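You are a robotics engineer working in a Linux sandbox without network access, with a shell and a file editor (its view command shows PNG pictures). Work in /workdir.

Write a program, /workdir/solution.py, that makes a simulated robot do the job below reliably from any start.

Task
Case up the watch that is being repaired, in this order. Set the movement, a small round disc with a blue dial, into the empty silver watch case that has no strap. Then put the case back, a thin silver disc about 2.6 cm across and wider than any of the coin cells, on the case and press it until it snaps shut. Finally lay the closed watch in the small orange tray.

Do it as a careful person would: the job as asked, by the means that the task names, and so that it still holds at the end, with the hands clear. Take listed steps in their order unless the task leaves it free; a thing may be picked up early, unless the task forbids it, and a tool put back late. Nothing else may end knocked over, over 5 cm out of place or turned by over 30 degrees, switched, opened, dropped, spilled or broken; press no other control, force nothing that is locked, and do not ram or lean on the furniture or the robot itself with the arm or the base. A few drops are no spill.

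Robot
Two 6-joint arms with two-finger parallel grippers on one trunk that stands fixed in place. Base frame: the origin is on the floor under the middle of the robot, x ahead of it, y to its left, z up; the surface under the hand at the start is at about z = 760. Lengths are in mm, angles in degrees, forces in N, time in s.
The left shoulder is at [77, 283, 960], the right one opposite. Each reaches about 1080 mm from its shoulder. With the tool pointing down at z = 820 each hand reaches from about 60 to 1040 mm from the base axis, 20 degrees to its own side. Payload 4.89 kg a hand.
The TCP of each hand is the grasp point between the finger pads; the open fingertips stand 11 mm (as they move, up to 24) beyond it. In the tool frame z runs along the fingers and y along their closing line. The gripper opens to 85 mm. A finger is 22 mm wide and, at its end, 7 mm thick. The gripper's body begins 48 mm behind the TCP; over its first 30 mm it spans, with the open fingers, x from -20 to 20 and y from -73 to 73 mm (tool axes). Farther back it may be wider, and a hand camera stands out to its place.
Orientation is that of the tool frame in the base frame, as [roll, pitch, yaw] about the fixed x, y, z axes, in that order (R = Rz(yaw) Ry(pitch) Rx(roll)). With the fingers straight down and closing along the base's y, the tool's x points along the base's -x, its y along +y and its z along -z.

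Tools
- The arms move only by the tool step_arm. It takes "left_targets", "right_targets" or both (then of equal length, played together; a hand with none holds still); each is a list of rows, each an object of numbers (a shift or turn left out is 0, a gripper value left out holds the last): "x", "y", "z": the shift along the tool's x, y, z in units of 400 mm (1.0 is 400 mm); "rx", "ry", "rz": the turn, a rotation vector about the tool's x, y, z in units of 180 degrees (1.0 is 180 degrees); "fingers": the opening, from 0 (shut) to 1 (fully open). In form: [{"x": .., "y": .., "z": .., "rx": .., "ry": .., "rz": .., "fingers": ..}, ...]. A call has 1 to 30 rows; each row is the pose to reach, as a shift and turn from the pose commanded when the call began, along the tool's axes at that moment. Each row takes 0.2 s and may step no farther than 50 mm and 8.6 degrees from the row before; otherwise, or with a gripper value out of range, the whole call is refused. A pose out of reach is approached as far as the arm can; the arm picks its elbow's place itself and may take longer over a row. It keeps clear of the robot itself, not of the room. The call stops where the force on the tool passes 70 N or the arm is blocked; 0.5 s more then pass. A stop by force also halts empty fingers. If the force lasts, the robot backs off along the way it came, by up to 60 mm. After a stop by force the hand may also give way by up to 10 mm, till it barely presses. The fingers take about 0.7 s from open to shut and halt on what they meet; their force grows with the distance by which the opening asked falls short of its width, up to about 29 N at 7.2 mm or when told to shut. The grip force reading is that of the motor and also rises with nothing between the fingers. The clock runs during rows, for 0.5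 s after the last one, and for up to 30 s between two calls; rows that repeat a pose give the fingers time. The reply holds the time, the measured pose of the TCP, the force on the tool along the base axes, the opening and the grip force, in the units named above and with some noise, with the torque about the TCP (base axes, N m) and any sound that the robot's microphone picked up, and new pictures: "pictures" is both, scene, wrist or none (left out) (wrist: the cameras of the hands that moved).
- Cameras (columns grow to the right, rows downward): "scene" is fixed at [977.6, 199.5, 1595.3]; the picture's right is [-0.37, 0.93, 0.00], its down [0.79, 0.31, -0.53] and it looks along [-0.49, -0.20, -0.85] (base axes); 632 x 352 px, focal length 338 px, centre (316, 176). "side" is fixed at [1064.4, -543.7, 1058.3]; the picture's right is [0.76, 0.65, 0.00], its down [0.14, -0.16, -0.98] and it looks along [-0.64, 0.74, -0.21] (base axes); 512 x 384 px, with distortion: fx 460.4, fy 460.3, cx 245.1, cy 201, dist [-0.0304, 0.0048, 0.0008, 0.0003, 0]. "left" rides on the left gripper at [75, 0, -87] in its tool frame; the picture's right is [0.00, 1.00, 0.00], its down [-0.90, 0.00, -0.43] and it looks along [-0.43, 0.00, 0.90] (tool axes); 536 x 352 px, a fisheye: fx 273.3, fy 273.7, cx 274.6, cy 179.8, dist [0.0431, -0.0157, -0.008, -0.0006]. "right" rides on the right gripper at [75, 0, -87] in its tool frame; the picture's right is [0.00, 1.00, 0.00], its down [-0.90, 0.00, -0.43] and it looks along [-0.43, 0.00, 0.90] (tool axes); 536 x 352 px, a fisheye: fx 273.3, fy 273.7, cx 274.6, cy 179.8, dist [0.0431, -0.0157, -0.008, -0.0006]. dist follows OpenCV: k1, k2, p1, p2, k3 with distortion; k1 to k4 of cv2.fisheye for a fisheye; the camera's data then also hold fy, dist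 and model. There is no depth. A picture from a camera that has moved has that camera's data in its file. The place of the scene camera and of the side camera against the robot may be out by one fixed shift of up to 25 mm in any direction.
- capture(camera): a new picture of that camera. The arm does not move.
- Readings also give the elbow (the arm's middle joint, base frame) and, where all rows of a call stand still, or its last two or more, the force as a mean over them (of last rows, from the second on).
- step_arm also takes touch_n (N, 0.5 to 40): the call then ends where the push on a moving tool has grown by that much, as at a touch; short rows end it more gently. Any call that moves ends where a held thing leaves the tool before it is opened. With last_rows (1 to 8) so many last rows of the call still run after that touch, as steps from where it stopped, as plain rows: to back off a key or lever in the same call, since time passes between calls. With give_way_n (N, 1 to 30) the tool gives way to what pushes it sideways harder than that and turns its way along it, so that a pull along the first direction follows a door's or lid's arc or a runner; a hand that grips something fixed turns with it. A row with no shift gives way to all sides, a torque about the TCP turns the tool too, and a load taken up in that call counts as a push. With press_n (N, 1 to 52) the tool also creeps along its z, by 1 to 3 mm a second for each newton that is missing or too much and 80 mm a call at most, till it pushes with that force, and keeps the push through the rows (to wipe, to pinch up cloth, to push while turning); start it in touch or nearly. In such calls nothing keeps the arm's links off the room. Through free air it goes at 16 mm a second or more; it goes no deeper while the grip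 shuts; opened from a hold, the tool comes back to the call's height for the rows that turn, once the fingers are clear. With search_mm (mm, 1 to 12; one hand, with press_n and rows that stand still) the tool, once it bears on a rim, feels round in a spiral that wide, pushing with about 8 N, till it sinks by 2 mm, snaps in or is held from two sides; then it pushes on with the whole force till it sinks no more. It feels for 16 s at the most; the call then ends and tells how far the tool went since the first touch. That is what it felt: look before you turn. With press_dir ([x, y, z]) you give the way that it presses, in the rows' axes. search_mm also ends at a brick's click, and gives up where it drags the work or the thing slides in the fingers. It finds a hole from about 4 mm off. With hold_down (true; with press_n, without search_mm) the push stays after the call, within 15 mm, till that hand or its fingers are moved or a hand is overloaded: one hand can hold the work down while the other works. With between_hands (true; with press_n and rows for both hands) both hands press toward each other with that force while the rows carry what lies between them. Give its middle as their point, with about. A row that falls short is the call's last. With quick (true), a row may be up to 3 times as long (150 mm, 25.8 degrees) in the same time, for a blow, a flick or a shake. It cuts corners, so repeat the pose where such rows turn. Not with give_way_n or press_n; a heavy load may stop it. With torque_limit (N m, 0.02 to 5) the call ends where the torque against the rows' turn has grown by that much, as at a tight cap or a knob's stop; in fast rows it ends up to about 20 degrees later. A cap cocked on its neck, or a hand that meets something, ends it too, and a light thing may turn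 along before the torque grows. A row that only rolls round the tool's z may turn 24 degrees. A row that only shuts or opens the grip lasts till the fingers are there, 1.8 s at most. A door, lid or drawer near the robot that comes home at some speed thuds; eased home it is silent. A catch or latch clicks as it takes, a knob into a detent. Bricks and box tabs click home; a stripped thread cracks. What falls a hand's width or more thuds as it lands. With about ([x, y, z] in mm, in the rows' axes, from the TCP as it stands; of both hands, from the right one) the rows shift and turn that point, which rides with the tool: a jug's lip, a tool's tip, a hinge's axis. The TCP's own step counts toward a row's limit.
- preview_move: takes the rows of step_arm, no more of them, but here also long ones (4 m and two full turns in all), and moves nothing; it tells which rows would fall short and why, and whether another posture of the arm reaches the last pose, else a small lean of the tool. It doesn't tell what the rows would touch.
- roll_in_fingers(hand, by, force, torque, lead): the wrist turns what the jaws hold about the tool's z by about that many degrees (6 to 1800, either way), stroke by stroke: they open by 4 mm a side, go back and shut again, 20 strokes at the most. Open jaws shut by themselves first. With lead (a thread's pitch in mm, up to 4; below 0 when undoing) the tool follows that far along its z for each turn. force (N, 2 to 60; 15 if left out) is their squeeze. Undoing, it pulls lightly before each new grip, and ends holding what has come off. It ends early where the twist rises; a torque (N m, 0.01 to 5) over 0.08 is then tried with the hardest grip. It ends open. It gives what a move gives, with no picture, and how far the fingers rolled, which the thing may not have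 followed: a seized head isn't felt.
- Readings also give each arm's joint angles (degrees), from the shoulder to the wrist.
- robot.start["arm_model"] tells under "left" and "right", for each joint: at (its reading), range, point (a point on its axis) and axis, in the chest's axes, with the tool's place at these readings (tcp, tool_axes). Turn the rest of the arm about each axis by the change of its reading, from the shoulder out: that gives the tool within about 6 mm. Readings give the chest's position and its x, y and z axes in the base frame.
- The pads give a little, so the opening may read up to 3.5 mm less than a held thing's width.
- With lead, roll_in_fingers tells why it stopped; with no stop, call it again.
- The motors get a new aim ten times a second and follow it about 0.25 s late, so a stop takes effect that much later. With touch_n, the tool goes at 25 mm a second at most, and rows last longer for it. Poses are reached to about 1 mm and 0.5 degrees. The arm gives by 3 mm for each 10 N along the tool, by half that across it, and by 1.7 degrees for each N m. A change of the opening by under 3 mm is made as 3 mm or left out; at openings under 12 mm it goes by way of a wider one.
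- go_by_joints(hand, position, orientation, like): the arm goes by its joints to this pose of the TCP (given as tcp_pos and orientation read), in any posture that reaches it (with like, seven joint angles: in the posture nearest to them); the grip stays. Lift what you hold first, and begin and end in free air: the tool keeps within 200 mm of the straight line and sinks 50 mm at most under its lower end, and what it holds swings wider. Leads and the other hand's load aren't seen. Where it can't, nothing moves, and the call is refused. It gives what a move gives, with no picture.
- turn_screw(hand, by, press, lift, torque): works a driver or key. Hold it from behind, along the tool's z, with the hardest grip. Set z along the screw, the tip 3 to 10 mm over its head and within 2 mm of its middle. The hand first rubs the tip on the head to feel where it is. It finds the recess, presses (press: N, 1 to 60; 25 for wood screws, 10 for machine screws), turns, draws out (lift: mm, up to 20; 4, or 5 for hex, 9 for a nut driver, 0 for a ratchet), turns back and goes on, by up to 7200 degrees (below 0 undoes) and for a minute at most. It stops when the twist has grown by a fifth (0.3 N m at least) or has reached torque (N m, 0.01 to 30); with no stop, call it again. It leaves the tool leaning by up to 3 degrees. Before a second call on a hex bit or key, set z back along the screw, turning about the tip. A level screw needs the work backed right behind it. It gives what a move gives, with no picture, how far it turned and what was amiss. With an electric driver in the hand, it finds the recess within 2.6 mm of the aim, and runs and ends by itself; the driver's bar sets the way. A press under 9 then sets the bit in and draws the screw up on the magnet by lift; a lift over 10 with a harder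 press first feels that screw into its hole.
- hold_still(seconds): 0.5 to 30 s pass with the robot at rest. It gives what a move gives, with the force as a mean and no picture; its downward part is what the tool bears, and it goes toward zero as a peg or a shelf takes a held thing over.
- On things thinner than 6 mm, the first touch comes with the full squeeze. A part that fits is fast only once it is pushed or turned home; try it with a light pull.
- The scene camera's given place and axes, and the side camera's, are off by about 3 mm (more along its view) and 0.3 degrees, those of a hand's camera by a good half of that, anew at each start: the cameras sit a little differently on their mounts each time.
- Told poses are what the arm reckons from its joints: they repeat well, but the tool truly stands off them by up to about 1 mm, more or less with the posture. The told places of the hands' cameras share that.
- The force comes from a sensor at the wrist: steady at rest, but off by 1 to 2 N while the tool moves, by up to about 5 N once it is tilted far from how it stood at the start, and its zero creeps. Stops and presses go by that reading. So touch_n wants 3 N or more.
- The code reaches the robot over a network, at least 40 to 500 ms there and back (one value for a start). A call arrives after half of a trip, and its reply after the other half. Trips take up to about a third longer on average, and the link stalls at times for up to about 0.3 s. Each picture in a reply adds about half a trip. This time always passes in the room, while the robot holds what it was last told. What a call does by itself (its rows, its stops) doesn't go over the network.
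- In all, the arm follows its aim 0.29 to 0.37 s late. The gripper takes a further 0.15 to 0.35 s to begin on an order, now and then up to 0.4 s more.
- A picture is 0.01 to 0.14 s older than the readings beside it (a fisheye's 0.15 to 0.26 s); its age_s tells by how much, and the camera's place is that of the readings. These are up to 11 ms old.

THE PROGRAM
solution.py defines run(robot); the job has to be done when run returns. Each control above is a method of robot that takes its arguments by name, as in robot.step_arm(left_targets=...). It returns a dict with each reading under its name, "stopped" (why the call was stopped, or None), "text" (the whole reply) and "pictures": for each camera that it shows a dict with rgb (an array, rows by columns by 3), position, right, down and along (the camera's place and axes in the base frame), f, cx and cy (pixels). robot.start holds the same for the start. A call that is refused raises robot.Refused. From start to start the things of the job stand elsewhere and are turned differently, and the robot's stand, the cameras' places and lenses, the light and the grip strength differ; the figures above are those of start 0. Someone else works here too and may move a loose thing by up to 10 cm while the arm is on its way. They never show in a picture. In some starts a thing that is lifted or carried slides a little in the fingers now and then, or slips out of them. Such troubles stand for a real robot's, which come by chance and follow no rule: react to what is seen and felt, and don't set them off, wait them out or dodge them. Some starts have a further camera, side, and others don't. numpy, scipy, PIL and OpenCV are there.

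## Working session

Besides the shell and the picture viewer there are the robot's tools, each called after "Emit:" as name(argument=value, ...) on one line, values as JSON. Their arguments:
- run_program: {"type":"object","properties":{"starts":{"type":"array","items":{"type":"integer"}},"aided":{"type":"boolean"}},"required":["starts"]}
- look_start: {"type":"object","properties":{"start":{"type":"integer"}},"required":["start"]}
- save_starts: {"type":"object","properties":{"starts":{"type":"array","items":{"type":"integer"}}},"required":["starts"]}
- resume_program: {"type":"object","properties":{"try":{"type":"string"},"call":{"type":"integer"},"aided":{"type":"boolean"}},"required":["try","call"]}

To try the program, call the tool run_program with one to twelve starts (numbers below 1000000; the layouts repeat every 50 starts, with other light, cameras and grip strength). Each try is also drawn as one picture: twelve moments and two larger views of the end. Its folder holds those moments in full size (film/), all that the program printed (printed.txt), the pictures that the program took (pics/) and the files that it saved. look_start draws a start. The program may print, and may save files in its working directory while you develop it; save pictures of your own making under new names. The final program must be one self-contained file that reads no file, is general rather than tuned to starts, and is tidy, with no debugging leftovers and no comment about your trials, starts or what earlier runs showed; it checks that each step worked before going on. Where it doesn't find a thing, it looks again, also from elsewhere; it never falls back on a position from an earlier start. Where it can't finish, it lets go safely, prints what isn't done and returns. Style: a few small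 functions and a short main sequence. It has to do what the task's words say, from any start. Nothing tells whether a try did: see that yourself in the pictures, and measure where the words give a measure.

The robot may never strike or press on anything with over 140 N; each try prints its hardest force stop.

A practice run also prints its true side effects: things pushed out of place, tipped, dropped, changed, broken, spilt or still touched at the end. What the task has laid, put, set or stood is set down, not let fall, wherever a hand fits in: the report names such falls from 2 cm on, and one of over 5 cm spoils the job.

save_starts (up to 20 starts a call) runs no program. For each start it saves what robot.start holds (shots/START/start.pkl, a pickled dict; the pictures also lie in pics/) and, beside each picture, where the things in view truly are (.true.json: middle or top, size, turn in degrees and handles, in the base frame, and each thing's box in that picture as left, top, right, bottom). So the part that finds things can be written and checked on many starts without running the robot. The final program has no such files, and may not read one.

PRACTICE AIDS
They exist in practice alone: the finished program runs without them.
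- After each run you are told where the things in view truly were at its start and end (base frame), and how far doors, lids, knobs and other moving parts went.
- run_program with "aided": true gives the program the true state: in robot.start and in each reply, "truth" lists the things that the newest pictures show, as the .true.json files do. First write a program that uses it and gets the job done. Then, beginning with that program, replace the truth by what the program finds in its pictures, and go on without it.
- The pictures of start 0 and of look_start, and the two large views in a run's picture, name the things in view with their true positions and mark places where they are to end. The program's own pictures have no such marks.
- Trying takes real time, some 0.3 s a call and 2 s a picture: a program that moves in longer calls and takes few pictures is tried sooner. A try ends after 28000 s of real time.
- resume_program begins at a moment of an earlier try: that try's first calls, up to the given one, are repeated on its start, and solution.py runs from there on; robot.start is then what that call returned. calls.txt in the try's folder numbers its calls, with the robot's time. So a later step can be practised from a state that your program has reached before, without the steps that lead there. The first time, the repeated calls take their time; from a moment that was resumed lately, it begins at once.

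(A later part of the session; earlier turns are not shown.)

Emit:
run_program(starts=[40,41,42,43,44,45,46,47,48,49])

```text
start 40: the program ran to its end; ended at 447 s after 282 calls; force stops 0; side effects: none; picture: runs/057_start40/film.png
truly, at the start (base frame, mm): watch movement middle [604.0, 37.0, 762.0], turned -109.0 degrees; watch case well top [296.0, 185.0, 763.0], turned -1.0 degrees; watch case middle [296.0, 185.0, 763.0], turned 77.0 degrees; orange parts tray top [265.0, -14.0, 763.0], turned -72.0 degrees; eyeglass loupe middle [550.0, -200.0, 776.0], turned 90.0 degrees; movement holder middle [525.0, -135.0, 765.0], turned 90.0 degrees; tape roll middle [683.0, -97.0, 784.0], turned 90.0 degrees; display stand middle [697.0, -124.0, 794.0], turned 52.0 degrees; lid middle [515.0, -375.0, 970.0], turned 90.0 degrees; black watch short strap middle [567.0, -41.0, 762.0], turned to 0.6 degrees (shut -100.0, open 35.0); black chronograph middle [624.0, -31.0, 766.0], turned 99.0 degrees; water bottle middle [515.0, -375.0, 866.0], turned 90.0 degrees; scent bottle middle [740.0, -284.0, 809.0], turned 85.0 degrees; mesh strap middle [692.0, -29.0, 764.0], turned 70.0 degrees; black watch long strap middle [697.0, -21.0, 762.0], turned to -0.3 degrees (shut -100.0, open 35.0); red nozzle middle [745.0, -69.0, 764.0], turned 155.0 degrees
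truly, at the end (base frame, mm): watch movement middle [266.0, -15.0, 769.0], turned -86.0 degrees; watch case well top [266.0, -15.0, 767.0], turned -66.0 degrees; watch case middle [266.0, -15.0, 767.0], turned 12.0 degrees; orange parts tray top [265.0, -14.0, 763.0], turned -72.0 degrees; lid middle [515.0, -375.0, 970.0], turned 90.0 degrees; small spray bottle trigger middle [773.0, -648.0, 940.0], turned to -0.0 degrees (shut 0.0, open 20.0); case back middle [266.0, -15.0, 772.0], turned 33.0 degrees; parts tray middle [265.0, -14.0, 769.0], turned -76.0 degrees; lid middle [817.0, -283.0, 860.0], turned 170.0 degrees; small spray bottle middle [742.0, -648.0, 872.0], turned -180.0 degrees; water bottle middle [515.0, -375.0, 866.0], turned 90.0 degrees; button cell middle [674.0, -450.0, 765.0], turned -30.0 degrees; button cell middle [674.0, -419.0, 765.0], turned 10.0 degrees; scent bottle middle [740.0, -284.0, 809.0], turned 85.0 degrees; red watch short strap middle [774.0, -413.0, 762.0], turned to -0.0 degrees (shut -100.0, open 35.0); coin cell middle [645.0, -450.0, 765.0], turned -110.0 degrees
truly, parts that move: black watch short strap turns from -100 (shut) to 35 (open) degrees: 0.6 at the start, 0.6 to 0.6 on the way, 0.6 at the end; black watch long strap turns from -100 (shut) to 35 (open) degrees: -0.3 at the start, -0.3 to -0.3 on the way, -0.3 at the end; blue watch short strap turns from -100 (shut) to 35 (open) degrees: -0 at the start, -0 to -0 on the way, -0 at the end; press lever turns from -59 (shut) to 7 (open) degrees: 0 at the start, 0 to 0 on the way, 0 at the end; blue watch long strap turns from -100 (shut) to 35 (open) degrees: -0.1 at the start, -0.1 to -0.1 on the way, -0.1 at the end; cell box lid turns from 0 (shut) to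 150 (open) degrees: -0 at the start, -0 to -0 on the way, -0 at the end; resin watch short strap turns from -10 (shut) to 80 (open) degrees: 0 at the start, 0 to 0 on the way, 0 at the end; mint pack lid turns from 0 (shut) to 130 (open) degrees: -0 at the start, -0 to -0 on the way, -0 at the end
The closed watch lies in the tray.

start 41: the program ran to its end; ended at 470 s after 284 calls; force stops 2, the hardest at 70 N; side effects: none; picture: runs/057_start41/film.png
truly, at the start (base frame, mm): watch movement middle [806.0, 74.0, 762.0], turned -38.0 degrees; watch case well top [444.0, 311.0, 763.0], turned 32.0 degrees; watch case middle [444.0, 311.0, 763.0], turned 110.0 degrees; orange parts tray top [412.0, -172.0, 763.0], turned -3.0 degrees; lid middle [816.0, 439.0, 968.0], turned 70.0 degrees; lid middle [622.0, 488.0, 801.0], turned 76.0 degrees; clear tub middle [622.0, 488.0, 781.0], turned 76.0 degrees; tape roll middle [683.0, -98.0, 784.0], turned 90.0 degrees; black chronograph middle [624.0, -31.0, 766.0], turned 99.0 degrees; drink bottle middle [816.0, 439.0, 866.0], turned 70.0 degrees; black watch short strap middle [567.0, -42.0, 762.0], turned to 0.6 degrees (shut -100.0, open 35.0); leather strap middle [655.0, 412.0, 762.0], turned 158.0 degrees; press lever middle [739.0, 266.0, 850.0], turned to 0.0 degrees (shut -59.0, open 7.0); display stand middle [697.0, -125.0, 794.0], turned 52.0 degrees; worn strap middle [660.0, 447.0, 761.0], turned 79.0 degrees; worn strap end middle [666.0, 478.0, 761.0], turned to -0.1 degrees (shut -70.0, open 70.0)
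truly, at the end (base frame, mm): watch movement middle [412.0, -173.0, 768.0], turned -108.0 degrees; watch case well top [412.0, -173.0, 767.0], turned 13.0 degrees; watch case middle [412.0, -173.0, 767.0], turned 91.0 degrees; orange parts tray top [412.0, -172.0, 763.0], turned -3.0 degrees; lid middle [515.0, -375.0, 970.0], turned 90.0 degrees; small spray bottle trigger middle [773.0, -648.0, 940.0], turned to -0.0 degrees (shut 0.0, open 20.0); water bottle middle [515.0, -375.0, 866.0], turned 90.0 degrees; case back middle [412.0, -173.0, 772.0], turned -67.0 degrees; parts tray middle [412.0, -172.0, 769.0], turned -7.0 degrees; lid middle [817.0, -284.0, 860.0], turned 170.0 degrees; eyeglass loupe middle [550.0, -200.0, 776.0], turned 90.0 degrees; movement holder middle [525.0, -135.0, 765.0], turned 90.0 degrees; small spray bottle middle [742.0, -648.0, 872.0], turned 180.0 degrees; scent bottle middle [740.0, -284.0, 809.0], turned 85.0 degrees; button cell middle [674.0, -419.0, 765.0], turned 10.0 degrees; red watch short strap middle [774.0, -413.0, 762.0], turned to -0.0 degrees (shut -100.0, open 35.0)
truly, parts that move: black watch short strap turns from -100 (shut) to 35 (open) degrees: 0.6 at the start, 0.6 to 0.6 on the way, 0.6 at the end; press lever turns from -59 (shut) to 7 (open) degrees: 0 at the start, 0 to 0 on the way, 0 at the end; worn strap end turns from -70 (shut) to 70 (open) degrees: -0.1 at the start, -0.1 to -0 on the way, -0 at the end; leather strap middle turns from -70 (shut) to 70 (open) degrees: 0 at the start, 0 to 0 on the way, 0 at the end; bar box lid turns from 0 (shut) to 170 (open) degrees: -0 at the start, -0 to -0 on the way, -0 at the end; black watch long strap turns from -100 (shut) to 35 (open) degrees: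 -0.3 at the start, -0.3 to -0.3 on the way, -0.3 at the end; mint pack lid turns from 0 (shut) to 130 (open) degrees: -0 at the start, -0 to -0 on the way, -0 at the end; clove pack lid turns from 0 (shut) to 130 (open) degrees: 0 at the start, 0 to 0 on the way, 0 at the end
The closed watch lies in the tray.

start 42: the program ran to its end; ended at 501 s after 302 calls; force stops 0; side effects: none; picture: runs/057_start42/film.png
truly, at the start (base frame, mm): watch movement middle [852.0, 112.0, 762.0], turned -98.0 degrees; watch case well top [498.0, 136.0, 763.0], turned -107.0 degrees; watch case middle [498.0, 136.0, 763.0], turned -29.0 degrees; orange parts tray top [414.0, -213.0, 763.0], turned -84.0 degrees; lid middle [565.0, -325.0, 970.0], turned 90.0 degrees; water bottle middle [565.0, -325.0, 866.0], turned 90.0 degrees; eyeglass loupe middle [600.0, -150.0, 776.0], turned 90.0 degrees; press lever middle [789.0, 316.0, 850.0], turned to 0.0 degrees (shut -59.0, open 7.0); lid middle [866.0, 489.0, 968.0], turned 70.0 degrees; movement holder middle [575.0, -85.0, 765.0], turned 90.0 degrees; scent bottle middle [790.0, -234.0, 809.0], turned 85.0 degrees; button cell middle [637.0, -369.0, 767.0], turned 130.0 degrees; mobile phone middle [811.0, 278.0, 826.0], turned 51.0 degrees; press ram middle [755.0, 274.0, 801.0], slid to 0.0 (shut -14.0, open 2.0); plastic beaker middle [565.0, -410.0, 815.0], turned 90.0 degrees; coin cell middle [666.0, -369.0, 766.0], turned -150.0 degrees
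truly, at the end (base frame, mm): watch movement middle [413.0, -215.0, 769.0], turned -68.0 degrees; watch case well top [413.0, -215.0, 767.0], turned -77.0 degrees; watch case middle [413.0, -215.0, 767.0], turned 1.0 degrees; orange parts tray top [414.0, -214.0, 763.0], turned -84.0 degrees; lid middle [565.0, -325.0, 970.0], turned 90.0 degrees; small spray bottle trigger middle [823.0, -598.0, 940.0], turned to -0.0 degrees (shut 0.0, open 20.0); water bottle middle [565.0, -325.0, 866.0], turned 90.0 degrees; case back middle [413.0, -215.0, 772.0], turned 125.0 degrees; parts tray middle [414.0, -214.0, 769.0], turned -88.0 degrees; small spray bottle middle [792.0, -598.0, 872.0], turned 180.0 degrees; tester arm middle [597.0, -485.0, 819.0], turned to -0.0 degrees (shut 0.0, open 36.0); eyeglass loupe middle [600.0, -150.0, 776.0], turned 90.0 degrees; coin cell middle [695.0, -400.0, 765.0], turned -110.0 degrees; plastic beaker middle [565.0, -410.0, 815.0], turned 90.0 degrees; polishing cloth middle [741.0, -497.0, 763.0], its own corners [[800.0, -553.0, 763.0], [793.0, -444.0, 765.0], [685.0, -443.0, 764.0], [691.0, -552.0, 764.0]], 100% lying open; movement holder middle [575.0, -85.0, 765.0], turned 90.0 degrees
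truly, parts that move: press lever turns from -59 (shut) to 7 (open) degrees: 0 at the start, 0 to 0 on the way, 0 at the end; press ram slides from -14 (shut) to 2 (open) mm: 0 at the start, 0 to 0 on the way, 0 at the end; cell box lid turns from 0 (shut) to 150 (open) degrees: -0 at the start, -0 to -0 on the way, -0 at the end; worn strap end turns from -70 (shut) to 70 (open) degrees: -0 at the start, -0 to -0 on the way, -0 at the end; mint pack lid turns from 0 (shut) to 130 (open) degrees: -0 at the start, -0 to -0 on the way, -0 at the end; clove pack lid turns from 0 (shut) to 130 (open) degrees: 0 at the start, 0 to 0 on the way, 0 at the end; resin watch short strap turns from -10 (shut) to 80 (open) degrees: 0 at the start, 0 to 0 on the way, 0 at the end; leather strap middle turns from -70 (shut) to 70 (open) degrees: 0 at the start, 0 to 0 on the way, 0 at the end
The closed watch lies in the tray.

start 43: the program ran to its end; ended at 485 s after 287 calls; force stops 0; side effects: none; picture: runs/057_start43/film.png
truly, at the start (base frame, mm): watch movement middle [813.0, 75.0, 762.0], turned -163.0 degrees; watch case well top [324.0, 44.0, 763.0], turned 167.0 degrees; watch case middle [324.0, 44.0, 763.0], turned -115.0 degrees; orange parts tray top [404.0, -214.0, 763.0], turned -17.0 degrees; lid middle [515.0, -375.0, 970.0], turned 90.0 degrees; press lever middle [739.0, 266.0, 850.0], turned to 0.0 degrees (shut -59.0, open 7.0); press ram middle [705.0, 224.0, 801.0], slid to 0.0 (shut -14.0, open 2.0); mobile phone middle [761.0, 228.0, 826.0], turned 51.0 degrees; lid middle [816.0, 439.0, 968.0], turned 70.0 degrees; case press middle [719.0, 241.0, 808.0], turned 52.0 degrees; cell box lid middle [656.0, 216.0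, 781.0], turned to -0.0 degrees (shut 0.0, open 150.0); cell box middle [656.0, 216.0, 770.0], turned 82.0 degrees; worn strap middle [673.0, 378.0, 761.0], turned -10.0 degrees; worn strap end middle [693.0, 374.0, 761.0], turned to -0.0 degrees (shut -70.0, open 70.0); parts bag middle [732.0, 339.0, 765.0], its own corners [[759.0, 325.0, 763.0], [756.0, 357.0, 765.0], [708.0, 354.0, 766.0], [709.0, 322.0, 767.0]], 100% lying open; water bottle middle [515.0, -375.0, 866.0], turned 90.0 degrees
truly, at the end (base frame, mm): watch movement middle [403.0, -214.0, 768.0], turned -72.0 degrees; watch case well top [403.0, -214.0, 767.0], turned 169.0 degrees; watch case middle [403.0, -214.0, 767.0], turned -113.0 degrees; orange parts tray top [404.0, -214.0, 763.0], turned -17.0 degrees; lid middle [515.0, -375.0, 970.0], turned 90.0 degrees; small spray bottle trigger middle [773.0, -648.0, 940.0], turned to -0.0 degrees (shut 0.0, open 20.0); case back middle [403.0, -214.0, 772.0], turned 71.0 degrees; parts tray middle [404.0, -214.0, 769.0], turned -21.0 degrees; lid middle [817.0, -284.0, 860.0], turned 170.0 degrees; water bottle middle [515.0, -375.0, 866.0], turned 90.0 degrees; eyeglass loupe middle [550.0, -200.0, 776.0], turned 90.0 degrees; movement holder middle [525.0, -135.0, 765.0], turned 90.0 degrees; small spray bottle middle [742.0, -648.0, 872.0], turned -180.0 degrees; scent bottle middle [740.0, -284.0, 809.0], turned 85.0 degrees; red watch short strap middle [774.0, -413.0, 762.0], turned to -0.0 degrees (shut -100.0, open 35.0); oil bottle middle [817.0, -284.0, 811.0], turned 170.0 degrees
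truly, parts that move: press lever turns from -59 (shut) to 7 (open) degrees: 0 at the start, 0 to 0 on the way, 0 at the end; press ram slides from -14 (shut) to 2 (open) mm: 0 at the start, 0 to 0 on the way, 0 at the end; cell box lid turns from 0 (shut) to 150 (open) degrees: -0 at the start, -0 to -0 on the way, -0 at the end; worn strap end turns from -70 (shut) to 70 (open) degrees: -0 at the start, -0 to -0 on the way, -0 at the end; mint pack lid turns from 0 (shut) to 130 (open) degrees: -0 at the start, -0 to -0 on the way, -0 at the end; clove pack lid turns from 0 (shut) to 130 (open) degrees: 0 at the start, 0 to 0 on the way, 0 at the end; resin watch short strap turns from -10 (shut) to 80 (open) degrees: 0 at the start, 0 to 0 on the way, 0 at the end; black watch short strap turns from -100 (shut) to 35 (open) degrees: 0.6 at the start, 0.6 to 0.6 on the way, 0.6 at the end
The closed watch lies in the tray.

start 44: the program ran to its end; ended at 473 s after 280 calls; force stops 0; side effects: none; picture: runs/057_start44/film.png
truly, at the start (base frame, mm): watch movement middle [867.0, 159.0, 762.0], turned 90.0 degrees; watch case well top [308.0, 14.0, 763.0], turned -23.0 degrees; watch case middle [308.0, 14.0, 763.0], turned 55.0 degrees; orange parts tray top [397.0, 39.0, 763.0], turned -18.0 degrees; lid middle [565.0, -325.0, 970.0], turned 90.0 degrees; stopped watch middle [570.0, 380.0, 765.0], turned 176.0 degrees; blue watch short strap middle [568.0, 327.0, 762.0], turned to -0.0 degrees (shut -100.0, open 35.0); blue watch long strap middle [576.0, 444.0, 762.0], turned to -0.1 degrees (shut -100.0, open 35.0); eyeglass loupe middle [600.0, -150.0, 776.0], turned 90.0 degrees; cell box lid middle [706.0, 266.0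, 781.0], turned to -0.0 degrees (shut 0.0, open 150.0); case back middle [415.0, 270.0, 771.0], turned 90.0 degrees; movement holder middle [575.0, -85.0, 765.0], turned 90.0 degrees; water bottle middle [565.0, -325.0, 866.0], turned 90.0 degrees; black cap middle [415.0, 270.0, 765.0], turned 90.0 degrees; press lever middle [789.0, 316.0, 850.0], turned to 0.0 degrees (shut -59.0, open 7.0); lid middle [672.0, 538.0, 801.0], turned 76.0 degrees
truly, at the end (base frame, mm): watch movement middle [397.0, 39.0, 768.0], turned -164.0 degrees; watch case well top [396.0, 39.0, 767.0], turned -8.0 degrees; watch case middle [396.0, 39.0, 767.0], turned 70.0 degrees; orange parts tray top [397.0, 39.0, 763.0], turned -18.0 degrees; lid middle [565.0, -325.0, 970.0], turned 90.0 degrees; small spray bottle trigger middle [823.0, -598.0, 940.0], turned to -0.0 degrees (shut 0.0, open 20.0); case back middle [396.0, 39.0, 772.0], turned 77.0 degrees; parts tray middle [397.0, 39.0, 769.0], turned -22.0 degrees; small spray bottle middle [792.0, -598.0, 872.0], turned -180.0 degrees; tester arm middle [597.0, -485.0, 819.0], turned to -0.0 degrees (shut 0.0, open 36.0); water bottle middle [565.0, -325.0, 866.0], turned 90.0 degrees; bar box lid middle [579.0, 100.0, 777.0], turned to -0.0 degrees (shut 0.0, open 170.0); coin cell middle [695.0, -400.0, 765.0], turned -110.0 degrees; spring bar box middle [578.0, 100.0, 768.0], turned 90.0 degrees; polishing cloth middle [741.0, -497.0, 763.0], its own corners [[800.0, -553.0, 763.0], [793.0, -444.0, 765.0], [685.0, -443.0, 764.0], [691.0, -552.0, 764.0]], 100% lying open; plastic beaker middle [565.0, -410.0, 815.0], turned 90.0 degrees
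truly, parts that move: blue watch short strap turns from -100 (shut) to 35 (open) degrees: -0 at the start, -0 to -0 on the way, -0 at the end; blue watch long strap turns from -100 (shut) to 35 (open) degrees: -0.1 at the start, -0.1 to -0.1 on the way, -0.1 at the end; cell box lid turns from 0 (shut) to 150 (open) degrees: -0 at the start, -0 to -0 on the way, -0 at the end; press lever turns from -59 (shut) to 7 (open) degrees: 0 at the start, 0 to 0 on the way, 0 at the end; black watch short strap turns from -100 (shut) to 35 (open) degrees: 0.6 at the start, 0.6 to 0.6 on the way, 0.6 at the end; resin watch short strap turns from -10 (shut) to 80 (open) degrees: 0 at the start, 0 to 0 on the way, 0 at the end; leather strap middle turns from -70 (shut) to 70 (open) degrees: 0 at the start, 0 to 0 on the way, 0 at the end; mint pack lid turns from 0 (shut) to 130 (open) degrees: -0 at the start, -0 to -0 on the way, -0 at the end
The closed watch lies in the tray.

start 45: the program ran to its end; ended at 439 s after 282 calls; force stops 0; side effects: none; picture: runs/057_start45/film.png
truly, at the start (base frame, mm): watch movement middle [802.0, 87.0, 762.0], turned 177.0 degrees; watch case well top [312.0, 132.0, 763.0], turned -30.0 degrees; watch case middle [312.0, 132.0, 763.0], turned 48.0 degrees; orange parts tray top [421.0, -259.0, 763.0], turned 75.0 degrees; lid middle [515.0, -375.0, 970.0], turned 90.0 degrees; lid middle [622.0, 488.0, 801.0], turned 76.0 degrees; blue watch long strap middle [526.0, 394.0, 762.0], turned to -0.1 degrees (shut -100.0, open 35.0); stopped watch middle [520.0, 330.0, 765.0], turned 176.0 degrees; press lever middle [739.0, 266.0, 850.0], turned to 0.0 degrees (shut -59.0, open 7.0); blue watch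 short strap middle [518.0, 277.0, 762.0], turned to -0.0 degrees (shut -100.0, open 35.0); clear tub middle [622.0, 488.0, 781.0], turned 76.0 degrees; leather strap middle [655.0, 412.0, 762.0], turned 158.0 degrees; worn strap middle [673.0, 378.0, 761.0], turned -10.0 degrees; lid middle [816.0, 439.0, 968.0], turned 70.0 degrees; water bottle middle [515.0, -375.0, 866.0], turned 90.0 degrees; worn strap middle [660.0, 447.0, 761.0], turned 79.0 degrees
truly, at the end (base frame, mm): watch movement middle [420.0, -258.0, 769.0], turned 142.0 degrees; watch case well top [420.0, -258.0, 767.0], turned -111.0 degrees; watch case middle [420.0, -258.0, 767.0], turned -33.0 degrees; orange parts tray top [421.0, -259.0, 763.0], turned 75.0 degrees; lid middle [515.0, -375.0, 970.0], turned 90.0 degrees; water bottle middle [515.0, -375.0, 866.0], turned 90.0 degrees; small spray bottle trigger middle [773.0, -648.0, 940.0], turned to -0.0 degrees (shut 0.0, open 20.0); case back middle [420.0, -258.0, 772.0], turned -28.0 degrees; lid middle [817.0, -284.0, 860.0], turned 170.0 degrees; parts tray middle [421.0, -259.0, 769.0], turned 71.0 degrees; eyeglass loupe middle [550.0, -200.0, 776.0], turned 90.0 degrees; plastic beaker middle [515.0, -460.0, 815.0], turned 90.0 degrees; small spray bottle middle [742.0, -648.0, 872.0], turned -180.0 degrees; movement holder middle [525.0, -135.0, 765.0], turned 90.0 degrees; scent bottle middle [740.0, -284.0, 809.0], turned 85.0 degrees; red watch short strap middle [774.0, -413.0, 762.0], turned to -0.0 degrees (shut -100.0, open 35.0)
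truly, parts that move: blue watch long strap turns from -100 (shut) to 35 (open) degrees: -0.1 at the start, -0.1 to -0.1 on the way, -0.1 at the end; press lever turns from -59 (shut) to 7 (open) degrees: 0 at the start, 0 to 0 on the way, 0 at the end; blue watch short strap turns from -100 (shut) to 35 (open) degrees: -0 at the start, -0 to -0 on the way, -0 at the end; mint pack lid turns from 0 (shut) to 130 (open) degrees: -0 at the start, -0 to -0 on the way, -0 at the end; clove pack lid turns from 0 (shut) to 130 (open) degrees: 0 at the start, 0 to 0 on the way, 0 at the end; resin watch short strap turns from -10 (shut) to 80 (open) degrees: 0 at the start, 0 to 0 on the way, 0 at the end; black watch short strap turns from -100 (shut) to 35 (open) degrees: 0.6 at the start, 0.6 to 0.6 on the way, 0.6 at the end; resin watch long strap turns from -10 (shut) to 80 (open) degrees: -0 at the start, -0 to -0 on the way, -0 at the end
The closed watch lies in the tray.

start 46: the program ran to its end; ended at 443 s after 285 calls; force stops 0; side effects: none; picture: runs/057_start46/film.png
truly, at the start (base frame, mm): watch movement middle [814.0, 147.0, 762.0], turned -106.0 degrees; watch case well top [314.0, 88.0, 763.0], turned -41.0 degrees; watch case middle [314.0, 88.0, 763.0], turned 37.0 degrees; orange parts tray top [392.0, -214.0, 763.0], turned -18.0 degrees; lid middle [515.0, -325.0, 970.0], turned 90.0 degrees; lid middle [816.0, 489.0, 968.0], turned 70.0 degrees; press lever middle [739.0, 316.0, 850.0], turned to 0.0 degrees (shut -59.0, open 7.0); lid middle [622.0, 538.0, 801.0], turned 76.0 degrees; leather strap middle [655.0, 462.0, 762.0], turned 158.0 degrees; water bottle middle [515.0, -325.0, 866.0], turned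 90.0 degrees; worn strap middle [673.0, 428.0, 761.0], turned -10.0 degrees; stopped watch middle [520.0, 380.0, 765.0], turned 176.0 degrees; leather strap middle middle [681.0, 453.0, 762.0], turned to 0.0 degrees (shut -70.0, open 70.0); blue watch long strap middle [526.0, 444.0, 762.0], turned to -0.1 degrees (shut -100.0, open 35.0); clear tub middle [622.0, 538.0, 781.0], turned 76.0 degrees; worn strap end middle [693.0, 424.0, 761.0], turned to -0.0 degrees (shut -70.0, open 70.0)
truly, at the end (base frame, mm): watch movement middle [392.0, -215.0, 769.0], turned -25.0 degrees; watch case well top [392.0, -215.0, 767.0], turned -13.0 degrees; watch case middle [392.0, -215.0, 767.0], turned 65.0 degrees; orange parts tray top [392.0, -214.0, 763.0], turned -18.0 degrees; lid middle [515.0, -325.0, 970.0], turned 90.0 degrees; small spray bottle trigger middle [773.0, -598.0, 940.0], turned to -0.0 degrees (shut 0.0, open 20.0); water bottle middle [515.0, -325.0, 866.0], turned 90.0 degrees; case back middle [392.0, -215.0, 772.0], turned 93.0 degrees; small spray bottle middle [742.0, -598.0, 872.0], turned 180.0 degrees; parts tray middle [392.0, -214.0, 769.0], turned -22.0 degrees; eyeglass loupe middle [550.0, -150.0, 776.0], turned 90.0 degrees; movement holder middle [525.0, -85.0, 765.0], turned 90.0 degrees; lid middle [817.0, -234.0, 860.0], turned 170.0 degrees; tester arm middle [547.0, -485.0, 819.0], turned to -0.0 degrees (shut 0.0, open 36.0); polishing cloth middle [691.0, -497.0, 763.0], its own corners [[750.0, -553.0, 763.0], [743.0, -444.0, 765.0], [635.0, -443.0, 764.0], [641.0, -552.0, 764.0]], 100% lying open; button cell middle [674.0, -369.0, 765.0], turned 10.0 degrees
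truly, parts that move: press lever turns from -59 (shut) to 7 (open) degrees: 0 at the start, 0 to 0 on the way, 0 at the end; leather strap middle turns from -70 (shut) to 70 (open) degrees: 0 at the start, 0 to 0 on the way, 0 at the end; blue watch long strap turns from -100 (shut) to 35 (open) degrees: -0.1 at the start, -0.1 to -0.1 on the way, -0.1 at the end; worn strap end turns from -70 (shut) to 70 (open) degrees: -0 at the start, -0 to -0 on the way, -0 at the end; resin watch short strap turns from -10 (shut) to 80 (open) degrees: 0 at the start, 0 to 0 on the way, 0 at the end; resin watch long strap turns from -10 (shut) to 80 (open) degrees: -0 at the start, -0 to -0 on the way, -0 at the end; mint pack lid turns from 0 (shut) to 130 (open) degrees: -0 at the start, -0 to -0 on the way, -0 at the end; clove pack lid turns from 0 (shut) to 130 (open) degrees: 0 at the start, 0 to 0 on the way, 0 at the end
The closed watch lies in the tray.

start 47: the program ran to its end; ended at 404 s after 275 calls; force stops 0; side effects: none; picture: runs/057_start47/film.png
truly, at the start (base frame, mm): watch movement middle [817.0, 109.0, 762.0], turned 90.0 degrees; watch case well top [325.0, 75.0, 763.0], turned 80.0 degrees; watch case middle [325.0, 75.0, 763.0], turned 158.0 degrees; orange parts tray top [332.0, -20.0, 763.0], turned 178.0 degrees; display stand middle [697.0, -125.0, 794.0], turned 52.0 degrees; tape roll middle [683.0, -98.0, 784.0], turned 90.0 degrees; lid middle [816.0, 439.0, 968.0], turned 70.0 degrees; lid middle [622.0, 488.0, 801.0], turned 76.0 degrees; eyeglass loupe middle [550.0, -200.0, 776.0], turned 90.0 degrees; lid middle [515.0, -375.0, 970.0], turned 90.0 degrees; lid middle [817.0, -284.0, 860.0],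 turned 170.0 degrees; black chronograph middle [624.0, -31.0, 766.0], turned 99.0 degrees; movement holder middle [525.0, -135.0, 765.0], turned 90.0 degrees; scent bottle middle [740.0, -284.0, 809.0], turned 85.0 degrees; mesh strap middle [692.0, -29.0, 764.0], turned 70.0 degrees; red nozzle middle [745.0, -69.0, 764.0], turned 155.0 degrees
truly, at the end (base frame, mm): watch movement middle [332.0, -22.0, 769.0], turned -150.0 degrees; watch case well top [332.0, -22.0, 767.0], turned -172.0 degrees; watch case middle [332.0, -22.0, 767.0], turned -94.0 degrees; orange parts tray top [332.0, -20.0, 763.0], turned 178.0 degrees; lid middle [515.0, -375.0, 970.0], turned 90.0 degrees; small spray bottle trigger middle [773.0, -648.0, 940.0], turned to -0.0 degrees (shut 0.0, open 20.0); case back middle [332.0, -22.0, 772.0], turned -158.0 degrees; parts tray middle [332.0, -20.0, 769.0], turned 174.0 degrees; lid middle [817.0, -284.0, 860.0], turned 170.0 degrees; small spray bottle middle [742.0, -648.0, 872.0], turned -180.0 degrees; water bottle middle [515.0, -375.0, 866.0], turned 90.0 degrees; scent bottle middle [740.0, -284.0, 809.0], turned 85.0 degrees; red watch short strap middle [774.0, -413.0, 762.0], turned to -0.0 degrees (shut -100.0, open 35.0); bar box lid middle [529.0, 50.0, 777.0], turned to -0.0 degrees (shut 0.0, open 170.0); oil bottle middle [817.0, -284.0, 811.0], turned 170.0 degrees; coin cell middle [645.0, -450.0, 765.0], turned -110.0 degrees
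truly, parts that move: blue watch long strap turns from -100 (shut) to 35 (open) degrees: -0.1 at the start, -0.1 to -0.1 on the way, -0.1 at the end; press lever turns from -59 (shut) to 7 (open) degrees: 0 at the start, 0 to 0 on the way, 0 at the end; mint pack lid turns from 0 (shut) to 130 (open) degrees: -0 at the start, -0 to -0 on the way, -0 at the end; clove pack lid turns from 0 (shut) to 130 (open) degrees: 0 at the start, 0 to 0 on the way, 0 at the end; resin watch short strap turns from -10 (shut) to 80 (open) degrees: 0 at the start, 0 to 0 on the way, 0 at the end; black watch short strap turns from -100 (shut) to 35 (open) degrees: 0.6 at the start, 0.6 to 0.6 on the way, 0.6 at the end; resin watch long strap turns from -10 (shut) to 80 (open) degrees: -0 at the start, -0 to -0 on the way, -0 at the end; rose watch short strap turns from -100 (shut) to 35 (open) degrees: -0 at the start, -0 to -0 on the way, -0 at the end
The closed watch lies in the tray.

start 48: the program ran to its end; ended at 737 s after 376 calls; force stops 0; side effects: none; picture: runs/057_start48/film.png
truly, at the start (base frame, mm): watch movement middle [807.0, 133.0, 762.0], turned -130.0 degrees; watch case well top [309.0, 327.0, 763.0], turned 80.0 degrees; watch case middle [309.0, 327.0, 763.0], turned 158.0 degrees; orange parts tray top [293.0, 90.0, 763.0], turned 92.0 degrees; black watch short strap middle [567.0, 8.0, 762.0], turned to 0.6 degrees (shut -100.0, open 35.0); movement holder middle [525.0, -85.0, 765.0], turned 90.0 degrees; black chronograph middle [624.0, 19.0, 766.0], turned 99.0 degrees; tape roll middle [683.0, -48.0, 784.0], turned 90.0 degrees; eyeglass loupe middle [550.0, -150.0, 776.0], turned 90.0 degrees; bar box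 lid middle [529.0, 100.0, 777.0], turned to -0.0 degrees (shut 0.0, open 170.0); display stand middle [697.0, -75.0, 794.0], turned 52.0 degrees; spring bar box middle [528.0, 100.0, 768.0], turned 90.0 degrees; mesh strap middle [692.0, 21.0, 764.0], turned 70.0 degrees; black watch long strap middle [697.0, 29.0, 762.0], turned to -0.3 degrees (shut -100.0, open 35.0); strap buckle middle [666.0, 80.0, 764.0], turned 100.0 degrees; bracelet watch middle [670.0, 115.0, 773.0], turned 28.0 degrees
truly, at the end (base frame, mm): watch movement middle [292.0, 88.0, 769.0], turned -126.0 degrees; watch case well top [292.0, 88.0, 767.0], turned 103.0 degrees; watch case middle [292.0, 88.0, 767.0], turned -179.0 degrees; orange parts tray top [293.0, 89.0, 763.0], turned 92.0 degrees; lid middle [816.0, 489.0, 968.0], turned 70.0 degrees; drink bottle middle [816.0, 489.0, 866.0], turned 70.0 degrees; press lever middle [739.0, 316.0, 850.0], turned to 0.0 degrees (shut -59.0, open 7.0); case back middle [292.0, 88.0, 772.0], turned 157.0 degrees; parts tray middle [293.0, 89.0, 769.0], turned 88.0 degrees; resin watch short strap middle [818.0, 438.0, 796.0], turned to 0.0 degrees (shut -10.0, open 80.0); mobile phone middle [761.0, 278.0, 826.0], turned 51.0 degrees; resin watch long strap middle [860.0, 436.0, 797.0], turned to -0.0 degrees (shut -10.0, open 80.0); lid middle [622.0, 538.0, 801.0], turned 76.0 degrees; clear bag middle [741.0, 465.0, 767.0], its own corners [[771.0, 400.0, 763.0], [813.0, 457.0, 765.0], [712.0, 529.0, 767.0], [671.0, 470.0, 768.0]], 100% lying open; parts bag middle [732.0, 389.0, 765.0], its own corners [[759.0, 375.0, 763.0], [756.0, 407.0, 765.0], [708.0, 404.0, 766.0], [709.0, 372.0, 767.0]], 100% lying open; steel watch head middle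 [760.0, 448.0, 764.0], turned 54.0 degrees
truly, parts that move: black watch short strap turns from -100 (shut) to 35 (open) degrees: 0.6 at the start, 0.6 to 0.6 on the way, 0.6 at the end; bar box lid turns from 0 (shut) to 170 (open) degrees: -0 at the start, -0 to -0 on the way, -0 at the end; black watch long strap turns from -100 (shut) to 35 (open) degrees: -0.3 at the start, -0.3 to -0.3 on the way, -0.3 at the end; blue watch long strap turns from -100 (shut) to 35 (open) degrees: -0.1 at the start, -0.1 to -0.1 on the way, -0.1 at the end; press lever turns from -59 (shut) to 7 (open) degrees: 0 at the start, 0 to 0 on the way, 0 at the end; resin watch short strap turns from -10 (shut) to 80 (open) degrees: 0 at the start, 0 to 0 on the way, 0 at the end; mint pack lid turns from 0 (shut) to 130 (open) degrees: -0 at the start, -0 to -0 on the way, -0 at the end; clove pack lid turns from 0 (shut) to 130 (open) degrees: 0 at the start, 0 to 0 on the way, 0 at the end
Trouble: the other hand has to take over.
The closed watch lies in the tray.

start 49: the program ran to its end; ended at 420 s after 274 calls; force stops 0; side effects: none; picture: runs/057_start49/film.png
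truly, at the start (base frame, mm): watch movement middle [807.0, 120.0, 762.0], turned 52.0 degrees; watch case well top [249.0, 174.0, 763.0], turned -138.0 degrees; watch case middle [249.0, 174.0, 763.0], turned -60.0 degrees; orange parts tray top [356.0, -8.0, 763.0], turned 142.0 degrees; display stand middle [697.0, -74.0, 794.0], turned 52.0 degrees; tape roll middle [683.0, -47.0, 784.0], turned 90.0 degrees; eyeglass loupe middle [550.0, -150.0, 776.0], turned 90.0 degrees; movement holder middle [525.0, -85.0, 765.0], turned 90.0 degrees; black chronograph middle [624.0, 19.0, 766.0], turned 99.0 degrees; scent bottle middle [740.0, -234.0, 809.0], turned 85.0 degrees; black watch short strap middle [567.0, 9.0, 762.0], turned to 0.6 degrees (shut -100.0, open 35.0); lid middle [817.0, -233.0, 860.0], turned 170.0 degrees; mesh strap middle [692.0, 21.0, 764.0], turned 70.0 degrees; red nozzle middle [745.0, -19.0, 764.0], turned 155.0 degrees; black watch long strap middle [697.0, 29.0, 762.0], turned to -0.3 degrees (shut -100.0, open 35.0); lid middle [622.0, 538.0, 801.0], turned 76.0 degrees
truly, at the end (base frame, mm): watch movement middle [357.0, -7.0, 769.0], turned 122.0 degrees; watch case well top [356.0, -7.0, 767.0], turned -27.0 degrees; watch case middle [356.0, -7.0, 767.0], turned 51.0 degrees; orange parts tray top [356.0, -8.0, 763.0], turned 142.0 degrees; small spray bottle trigger middle [773.0, -598.0, 940.0], turned to -0.0 degrees (shut 0.0, open 20.0); lid middle [515.0, -325.0, 970.0], turned 90.0 degrees; case back middle [356.0, -7.0, 772.0], turned -157.0 degrees; parts tray middle [356.0, -8.0, 769.0], turned 138.0 degrees; small spray bottle middle [742.0, -598.0, 872.0], turned -180.0 degrees; lid middle [817.0, -233.0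, 860.0], turned 170.0 degrees; bar box lid middle [529.0, 100.0, 777.0], turned to -0.0 degrees (shut 0.0, open 170.0); spring bar box middle [528.0, 100.0, 768.0], turned 90.0 degrees; tester arm middle [547.0, -485.0, 819.0], turned to -0.0 degrees (shut 0.0, open 36.0); polishing cloth middle [691.0, -497.0, 763.0], its own corners [[750.0, -552.0, 763.0], [743.0, -444.0, 765.0], [635.0, -443.0, 764.0], [641.0, -552.0, 764.0]], 100% lying open; movement holder middle [525.0, -85.0, 765.0], turned 90.0 degrees; coin cell middle [645.0, -400.0, 765.0], turned -110.0 degrees
truly, parts that move: black watch short strap turns from -100 (shut) to 35 (open) degrees: 0.6 at the start, 0.6 to 0.6 on the way, 0.6 at the end; black watch long strap turns from -100 (shut) to 35 (open) degrees: -0.3 at the start, -0.3 to -0.3 on the way, -0.3 at the end; blue watch long strap turns from -100 (shut) to 35 (open) degrees: -0.1 at the start, -0.1 to -0.1 on the way, -0.1 at the end; press lever turns from -59 (shut) to 7 (open) degrees: 0 at the start, 0 to 0 on the way, 0 at the end; resin watch short strap turns from -10 (shut) to 80 (open) degrees: 0 at the start, 0 to 0 on the way, 0 at the end; mint pack lid turns from 0 (shut) to 130 (open) degrees: -0 at the start, -0 to -0 on the way, -0 at the end; clove pack lid turns from 0 (shut) to 130 (open) degrees: 0 at the start, 0 to 0 on the way, 0 at the end; resin watch long strap turns from -10 (shut) to 80 (open) degrees: -0 at the start, -0 to -0 on the way, -0 at the end
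The closed watch lies in the tray.
```

```bash
cd /workdir; cmp sol.py solution.py && echo same; grep -v -E 'step_arm$|capture$' runs/057_start41/calls.txt | head; ls runs/057_start41/film | tr '\n' ' '; ls runs/057_start41/pics | tail -8 | tr '\n' ' '; python3 - <<'E'
import glob,cv2,numpy as np
ims=[]
for s in range(40,50):
    f=sorted(glob.glob(f'runs/057_start{s}/pics/*.png')+glob.glob(f'runs/057_start{s}/pics/*.jpg'))[-1]
    im=cv2.imread(f)[20:220,175:375];im=cv2.resize(im,(280,280),interpolation=cv2.INTER_CUBIC)
    cv2.putText(im,str(s),(5,22),0,0.8,(255,255,255),2);ims.append(im)
cv2.imwrite('v/ends.png',np.vstack([np.hstack(ims[:5]),np.hstack(ims[5:])]))
E
```

```text
same
00_0s.png 01_24s.png 02_49s.png 03_68s.png 04_93s.png 05_131s.png 06_169s.png 07_210s.png 08_263s.png 09_310s.png 10_385s.png 11_470s.png 295_left.json 295_left.png 299_left.json 299_left.png 313_left.json 313_left.png 324_left.json 324_left.png 
```

View /workdir/v/ends.png

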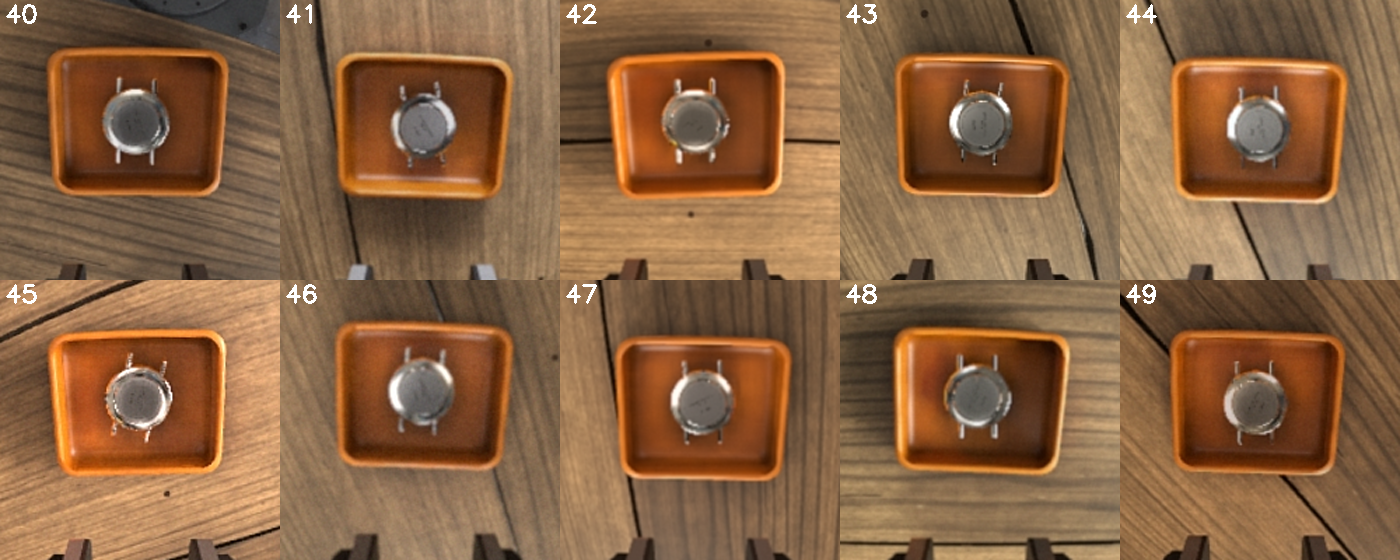

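View /workdir/runs/057_start41/film.png

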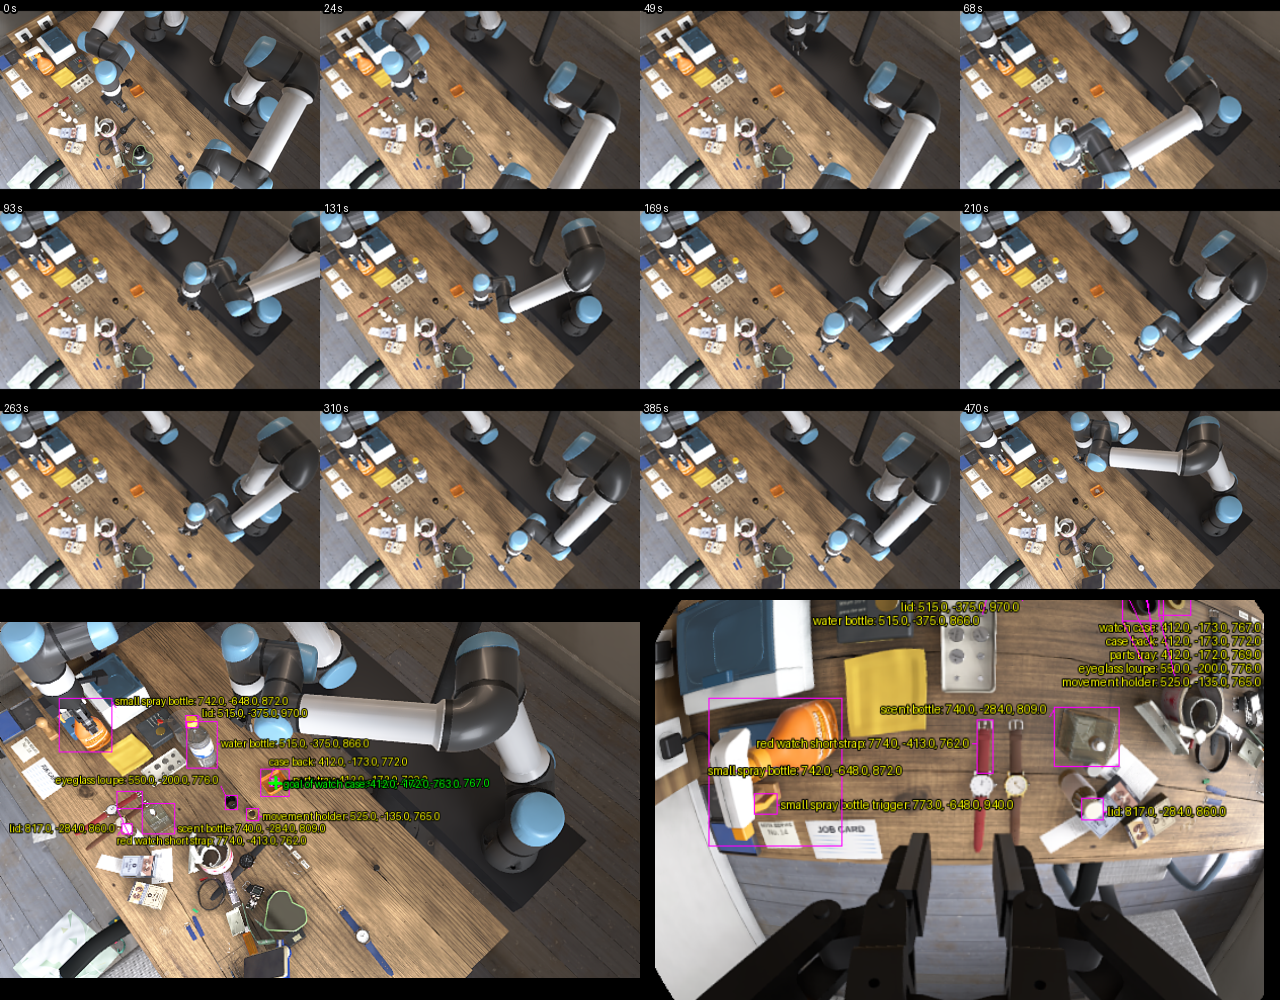

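```bash
cd /workdir && grep -n capture runs/057_start41/calls.txt | tail -9 | cut -d: -f2 | tr '\n' '|'; echo; awk 'NR>=208 && NR<=250{printf "%s:%s ",$1,$2}' runs/057_start41/calls.txt; printf 'def run(robot):\n    print(robot.start["left_tcp_pos"], robot.start["left_width"], robot.start["stopped"])\n' > solution.py
```

```text
188 290.8 s capture|202 314.4 s capture|206 318.4 s capture|210 323.1 s capture|251 409.0 s capture|256 421.2 s capture|260 425.9 s capture|272 451.7 s capture|283 468.1 s capture|
208:321.4 209:322.9 210:323.1 211:324.7 212:326.0 213:327.5 214:328.7 215:333.3 216:335.3 217:337.4 218:339.4 219:341.5 220:343.6 221:345.6 222:347.1 223:348.6 224:349.8 225:351.6 226:352.9 227:354.1 228:359.4 229:361.4 230:363.5 231:365.6 232:367.6 233:369.1 234:370.9 235:372.0 236:373.3 237:378.6 238:380.6 239:382.7 240:383.9 241:385.4 242:387.2 243:388.3 244:389.6 245:394.4 246:396.0 247:398.7 248:402.2 249:407.2 250:408.7 
```

Emit:
resume_program(try="057_start41", call=215)

```text
start 41: the program ran to its end; ended at 333 s after 0 calls; force stops 0; side effects: case back is still touched; picture: runs/058_start41/film.png
truly, at the start (base frame, mm): watch movement middle [806.0, 74.0, 762.0], turned -38.0 degrees; watch case well top [444.0, 311.0, 763.0], turned 32.0 degrees; watch case middle [444.0, 311.0, 763.0], turned 110.0 degrees; orange parts tray top [412.0, -172.0, 763.0], turned -3.0 degrees; lid middle [816.0, 439.0, 968.0], turned 70.0 degrees; lid middle [622.0, 488.0, 801.0], turned 76.0 degrees; clear tub middle [622.0, 488.0, 781.0], turned 76.0 degrees; tape roll middle [683.0, -98.0, 784.0], turned 90.0 degrees; black chronograph middle [624.0, -31.0, 766.0], turned 99.0 degrees; drink bottle middle [816.0, 439.0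, 866.0], turned 70.0 degrees; black watch short strap middle [567.0, -42.0, 762.0], turned to 0.6 degrees (shut -100.0, open 35.0); leather strap middle [655.0, 412.0, 762.0], turned 158.0 degrees; press lever middle [739.0, 266.0, 850.0], turned to 0.0 degrees (shut -59.0, open 7.0); display stand middle [697.0, -125.0, 794.0], turned 52.0 degrees; worn strap middle [660.0, 447.0, 761.0], turned 79.0 degrees; worn strap end middle [666.0, 478.0, 761.0], turned to -0.1 degrees (shut -70.0, open 70.0)
truly, at the end (base frame, mm): watch movement middle [446.0, 311.0, 765.0], turned -93.0 degrees; watch case well top [446.0, 311.0, 763.0], turned 29.0 degrees; watch case middle [446.0, 311.0, 763.0], turned 107.0 degrees; orange parts tray top [412.0, -172.0, 763.0], turned -3.0 degrees; case back middle [446.0, 311.0, 769.0], turned -51.0 degrees; stopped watch middle [520.0, 330.0, 765.0], turned 176.0 degrees; blue watch short strap middle [518.0, 277.0, 762.0], turned to -0.0 degrees (shut -100.0, open 35.0); blue watch long strap middle [526.0, 394.0, 762.0], turned to -0.1 degrees (shut -100.0, open 35.0); black cap middle [365.0, 220.0, 765.0], turned 90.0 degrees; cell box lid middle [656.0, 216.0, 781.0], turned to -0.0 degrees (shut 0.0, open 150.0); cell box middle [656.0, 216.0, 770.0], turned 82.0 degrees; leather strap middle [655.0, 412.0, 762.0], turned 158.0 degrees; worn strap middle [673.0, 378.0, 761.0], turned -10.0 degrees; heart mirror middle [646.0, 151.0, 773.0], turned 90.0 degrees; lid middle [622.0, 488.0, 801.0], turned 76.0 degrees; clear tub middle [622.0, 488.0, 781.0], turned 76.0 degrees
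truly, parts that move: black watch short strap turns from -100 (shut) to 35 (open) degrees: 0.6 at the start, 0.6 to 0.6 on the way, 0.6 at the end; press lever turns from -59 (shut) to 7 (open) degrees: 0 at the start, 0 to 0 on the way, 0 at the end; worn strap end turns from -70 (shut) to 70 (open) degrees: -0.1 at the start, -0.1 to -0.1 on the way, -0.1 at the end; leather strap middle turns from -70 (shut) to 70 (open) degrees: 0 at the start, 0 to 0 on the way, 0 at the end; bar box lid turns from 0 (shut) to 170 (open) degrees: -0 at the start, -0 to -0 on the way, -0 at the end; black watch long strap turns from -100 (shut) to 35 (open) degrees: -0.3 at the start, -0.3 to -0.3 on the way, -0.3 at the end; mint pack lid turns from 0 (shut) to 130 (open) degrees: -0 at the start, -0 to -0 on the way, -0 at the end; clove pack lid turns from 0 (shut) to 130 (open) degrees: 0 at the start, 0 to 0 on the way, 0 at the end
[446.6, 311.1, 793.2] 0.0 stopped in row 19 (left hand): the force on the tool changed by as much as was asked; the commanded pose now lies on the row's line, as far along as the tool got
```

Emit:
resume_program(try="057_start41", call=246)

```text
start 41: the program ran to its end; ended at 396 s after 0 calls; force stops 2, the hardest at 70 N; side effects: none; picture: runs/059_start41/film.png
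truly, at the start (base frame, mm): watch movement middle [806.0, 74.0, 762.0], turned -38.0 degrees; watch case well top [444.0, 311.0, 763.0], turned 32.0 degrees; watch case middle [444.0, 311.0, 763.0], turned 110.0 degrees; orange parts tray top [412.0, -172.0, 763.0], turned -3.0 degrees; lid middle [816.0, 439.0, 968.0], turned 70.0 degrees; lid middle [622.0, 488.0, 801.0], turned 76.0 degrees; clear tub middle [622.0, 488.0, 781.0], turned 76.0 degrees; tape roll middle [683.0, -98.0, 784.0], turned 90.0 degrees; black chronograph middle [624.0, -31.0, 766.0], turned 99.0 degrees; drink bottle middle [816.0, 439.0, 866.0], turned 70.0 degrees; black watch short strap middle [567.0, -42.0, 762.0], turned to 0.6 degrees (shut -100.0, open 35.0); leather strap middle [655.0, 412.0, 762.0], turned 158.0 degrees; press lever middle [739.0, 266.0, 850.0], turned to 0.0 degrees (shut -59.0, open 7.0); display stand middle [697.0, -125.0, 794.0], turned 52.0 degrees; worn strap middle [660.0, 447.0, 761.0], turned 79.0 degrees; worn strap end middle [666.0, 478.0, 761.0], turned to -0.1 degrees (shut -70.0, open 70.0)
truly, at the end (base frame, mm): watch case well top [451.0, 311.0, 763.0], turned 28.0 degrees; watch case middle [451.0, 311.0, 763.0], turned 106.0 degrees; orange parts tray top [412.0, -172.0, 763.0], turned -3.0 degrees; case back middle [451.0, 311.0, 768.0], turned -51.0 degrees; stopped watch middle [520.0, 330.0, 765.0], turned 176.0 degrees; blue watch short strap middle [518.0, 277.0, 762.0], turned to -0.0 degrees (shut -100.0, open 35.0); blue watch long strap middle [526.0, 394.0, 762.0], turned to -0.1 degrees (shut -100.0, open 35.0); black cap middle [365.0, 220.0, 765.0], turned 90.0 degrees; cell box lid middle [656.0, 216.0, 781.0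], turned to -0.0 degrees (shut 0.0, open 150.0); cell box middle [656.0, 216.0, 770.0], turned 82.0 degrees; leather strap middle [655.0, 412.0, 762.0], turned 158.0 degrees; worn strap middle [673.0, 378.0, 761.0], turned -10.0 degrees; heart mirror middle [646.0, 151.0, 773.0], turned 90.0 degrees; lid middle [622.0, 488.0, 801.0], turned 76.0 degrees; clear tub middle [622.0, 488.0, 781.0], turned 76.0 degrees; leather strap middle middle [681.0, 403.0, 762.0], turned to 0.0 degrees (shut -70.0, open 70.0)
truly, parts that move: black watch short strap turns from -100 (shut) to 35 (open) degrees: 0.6 at the start, 0.6 to 0.6 on the way, 0.6 at the end; press lever turns from -59 (shut) to 7 (open) degrees: 0 at the start, 0 to 0 on the way, 0 at the end; worn strap end turns from -70 (shut) to 70 (open) degrees: -0.1 at the start, -0.1 to -0.1 on the way, -0.1 at the end; blue watch short strap turns from -100 (shut) to 35 (open) degrees: -0 at the start, -0 to -0 on the way, -0 at the end; blue watch long strap turns from -100 (shut) to 35 (open) degrees: -0.1 at the start, -0.1 to -0.1 on the way, -0.1 at the end; cell box lid turns from 0 (shut) to 150 (open) degrees: -0 at the start, -0 to -0 on the way, -0 at the end; leather strap middle turns from -70 (shut) to 70 (open) degrees: 0 at the start, 0 to 0 on the way, 0 at the end
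[446.4, 310.9, 809.9] 0.0 None
```

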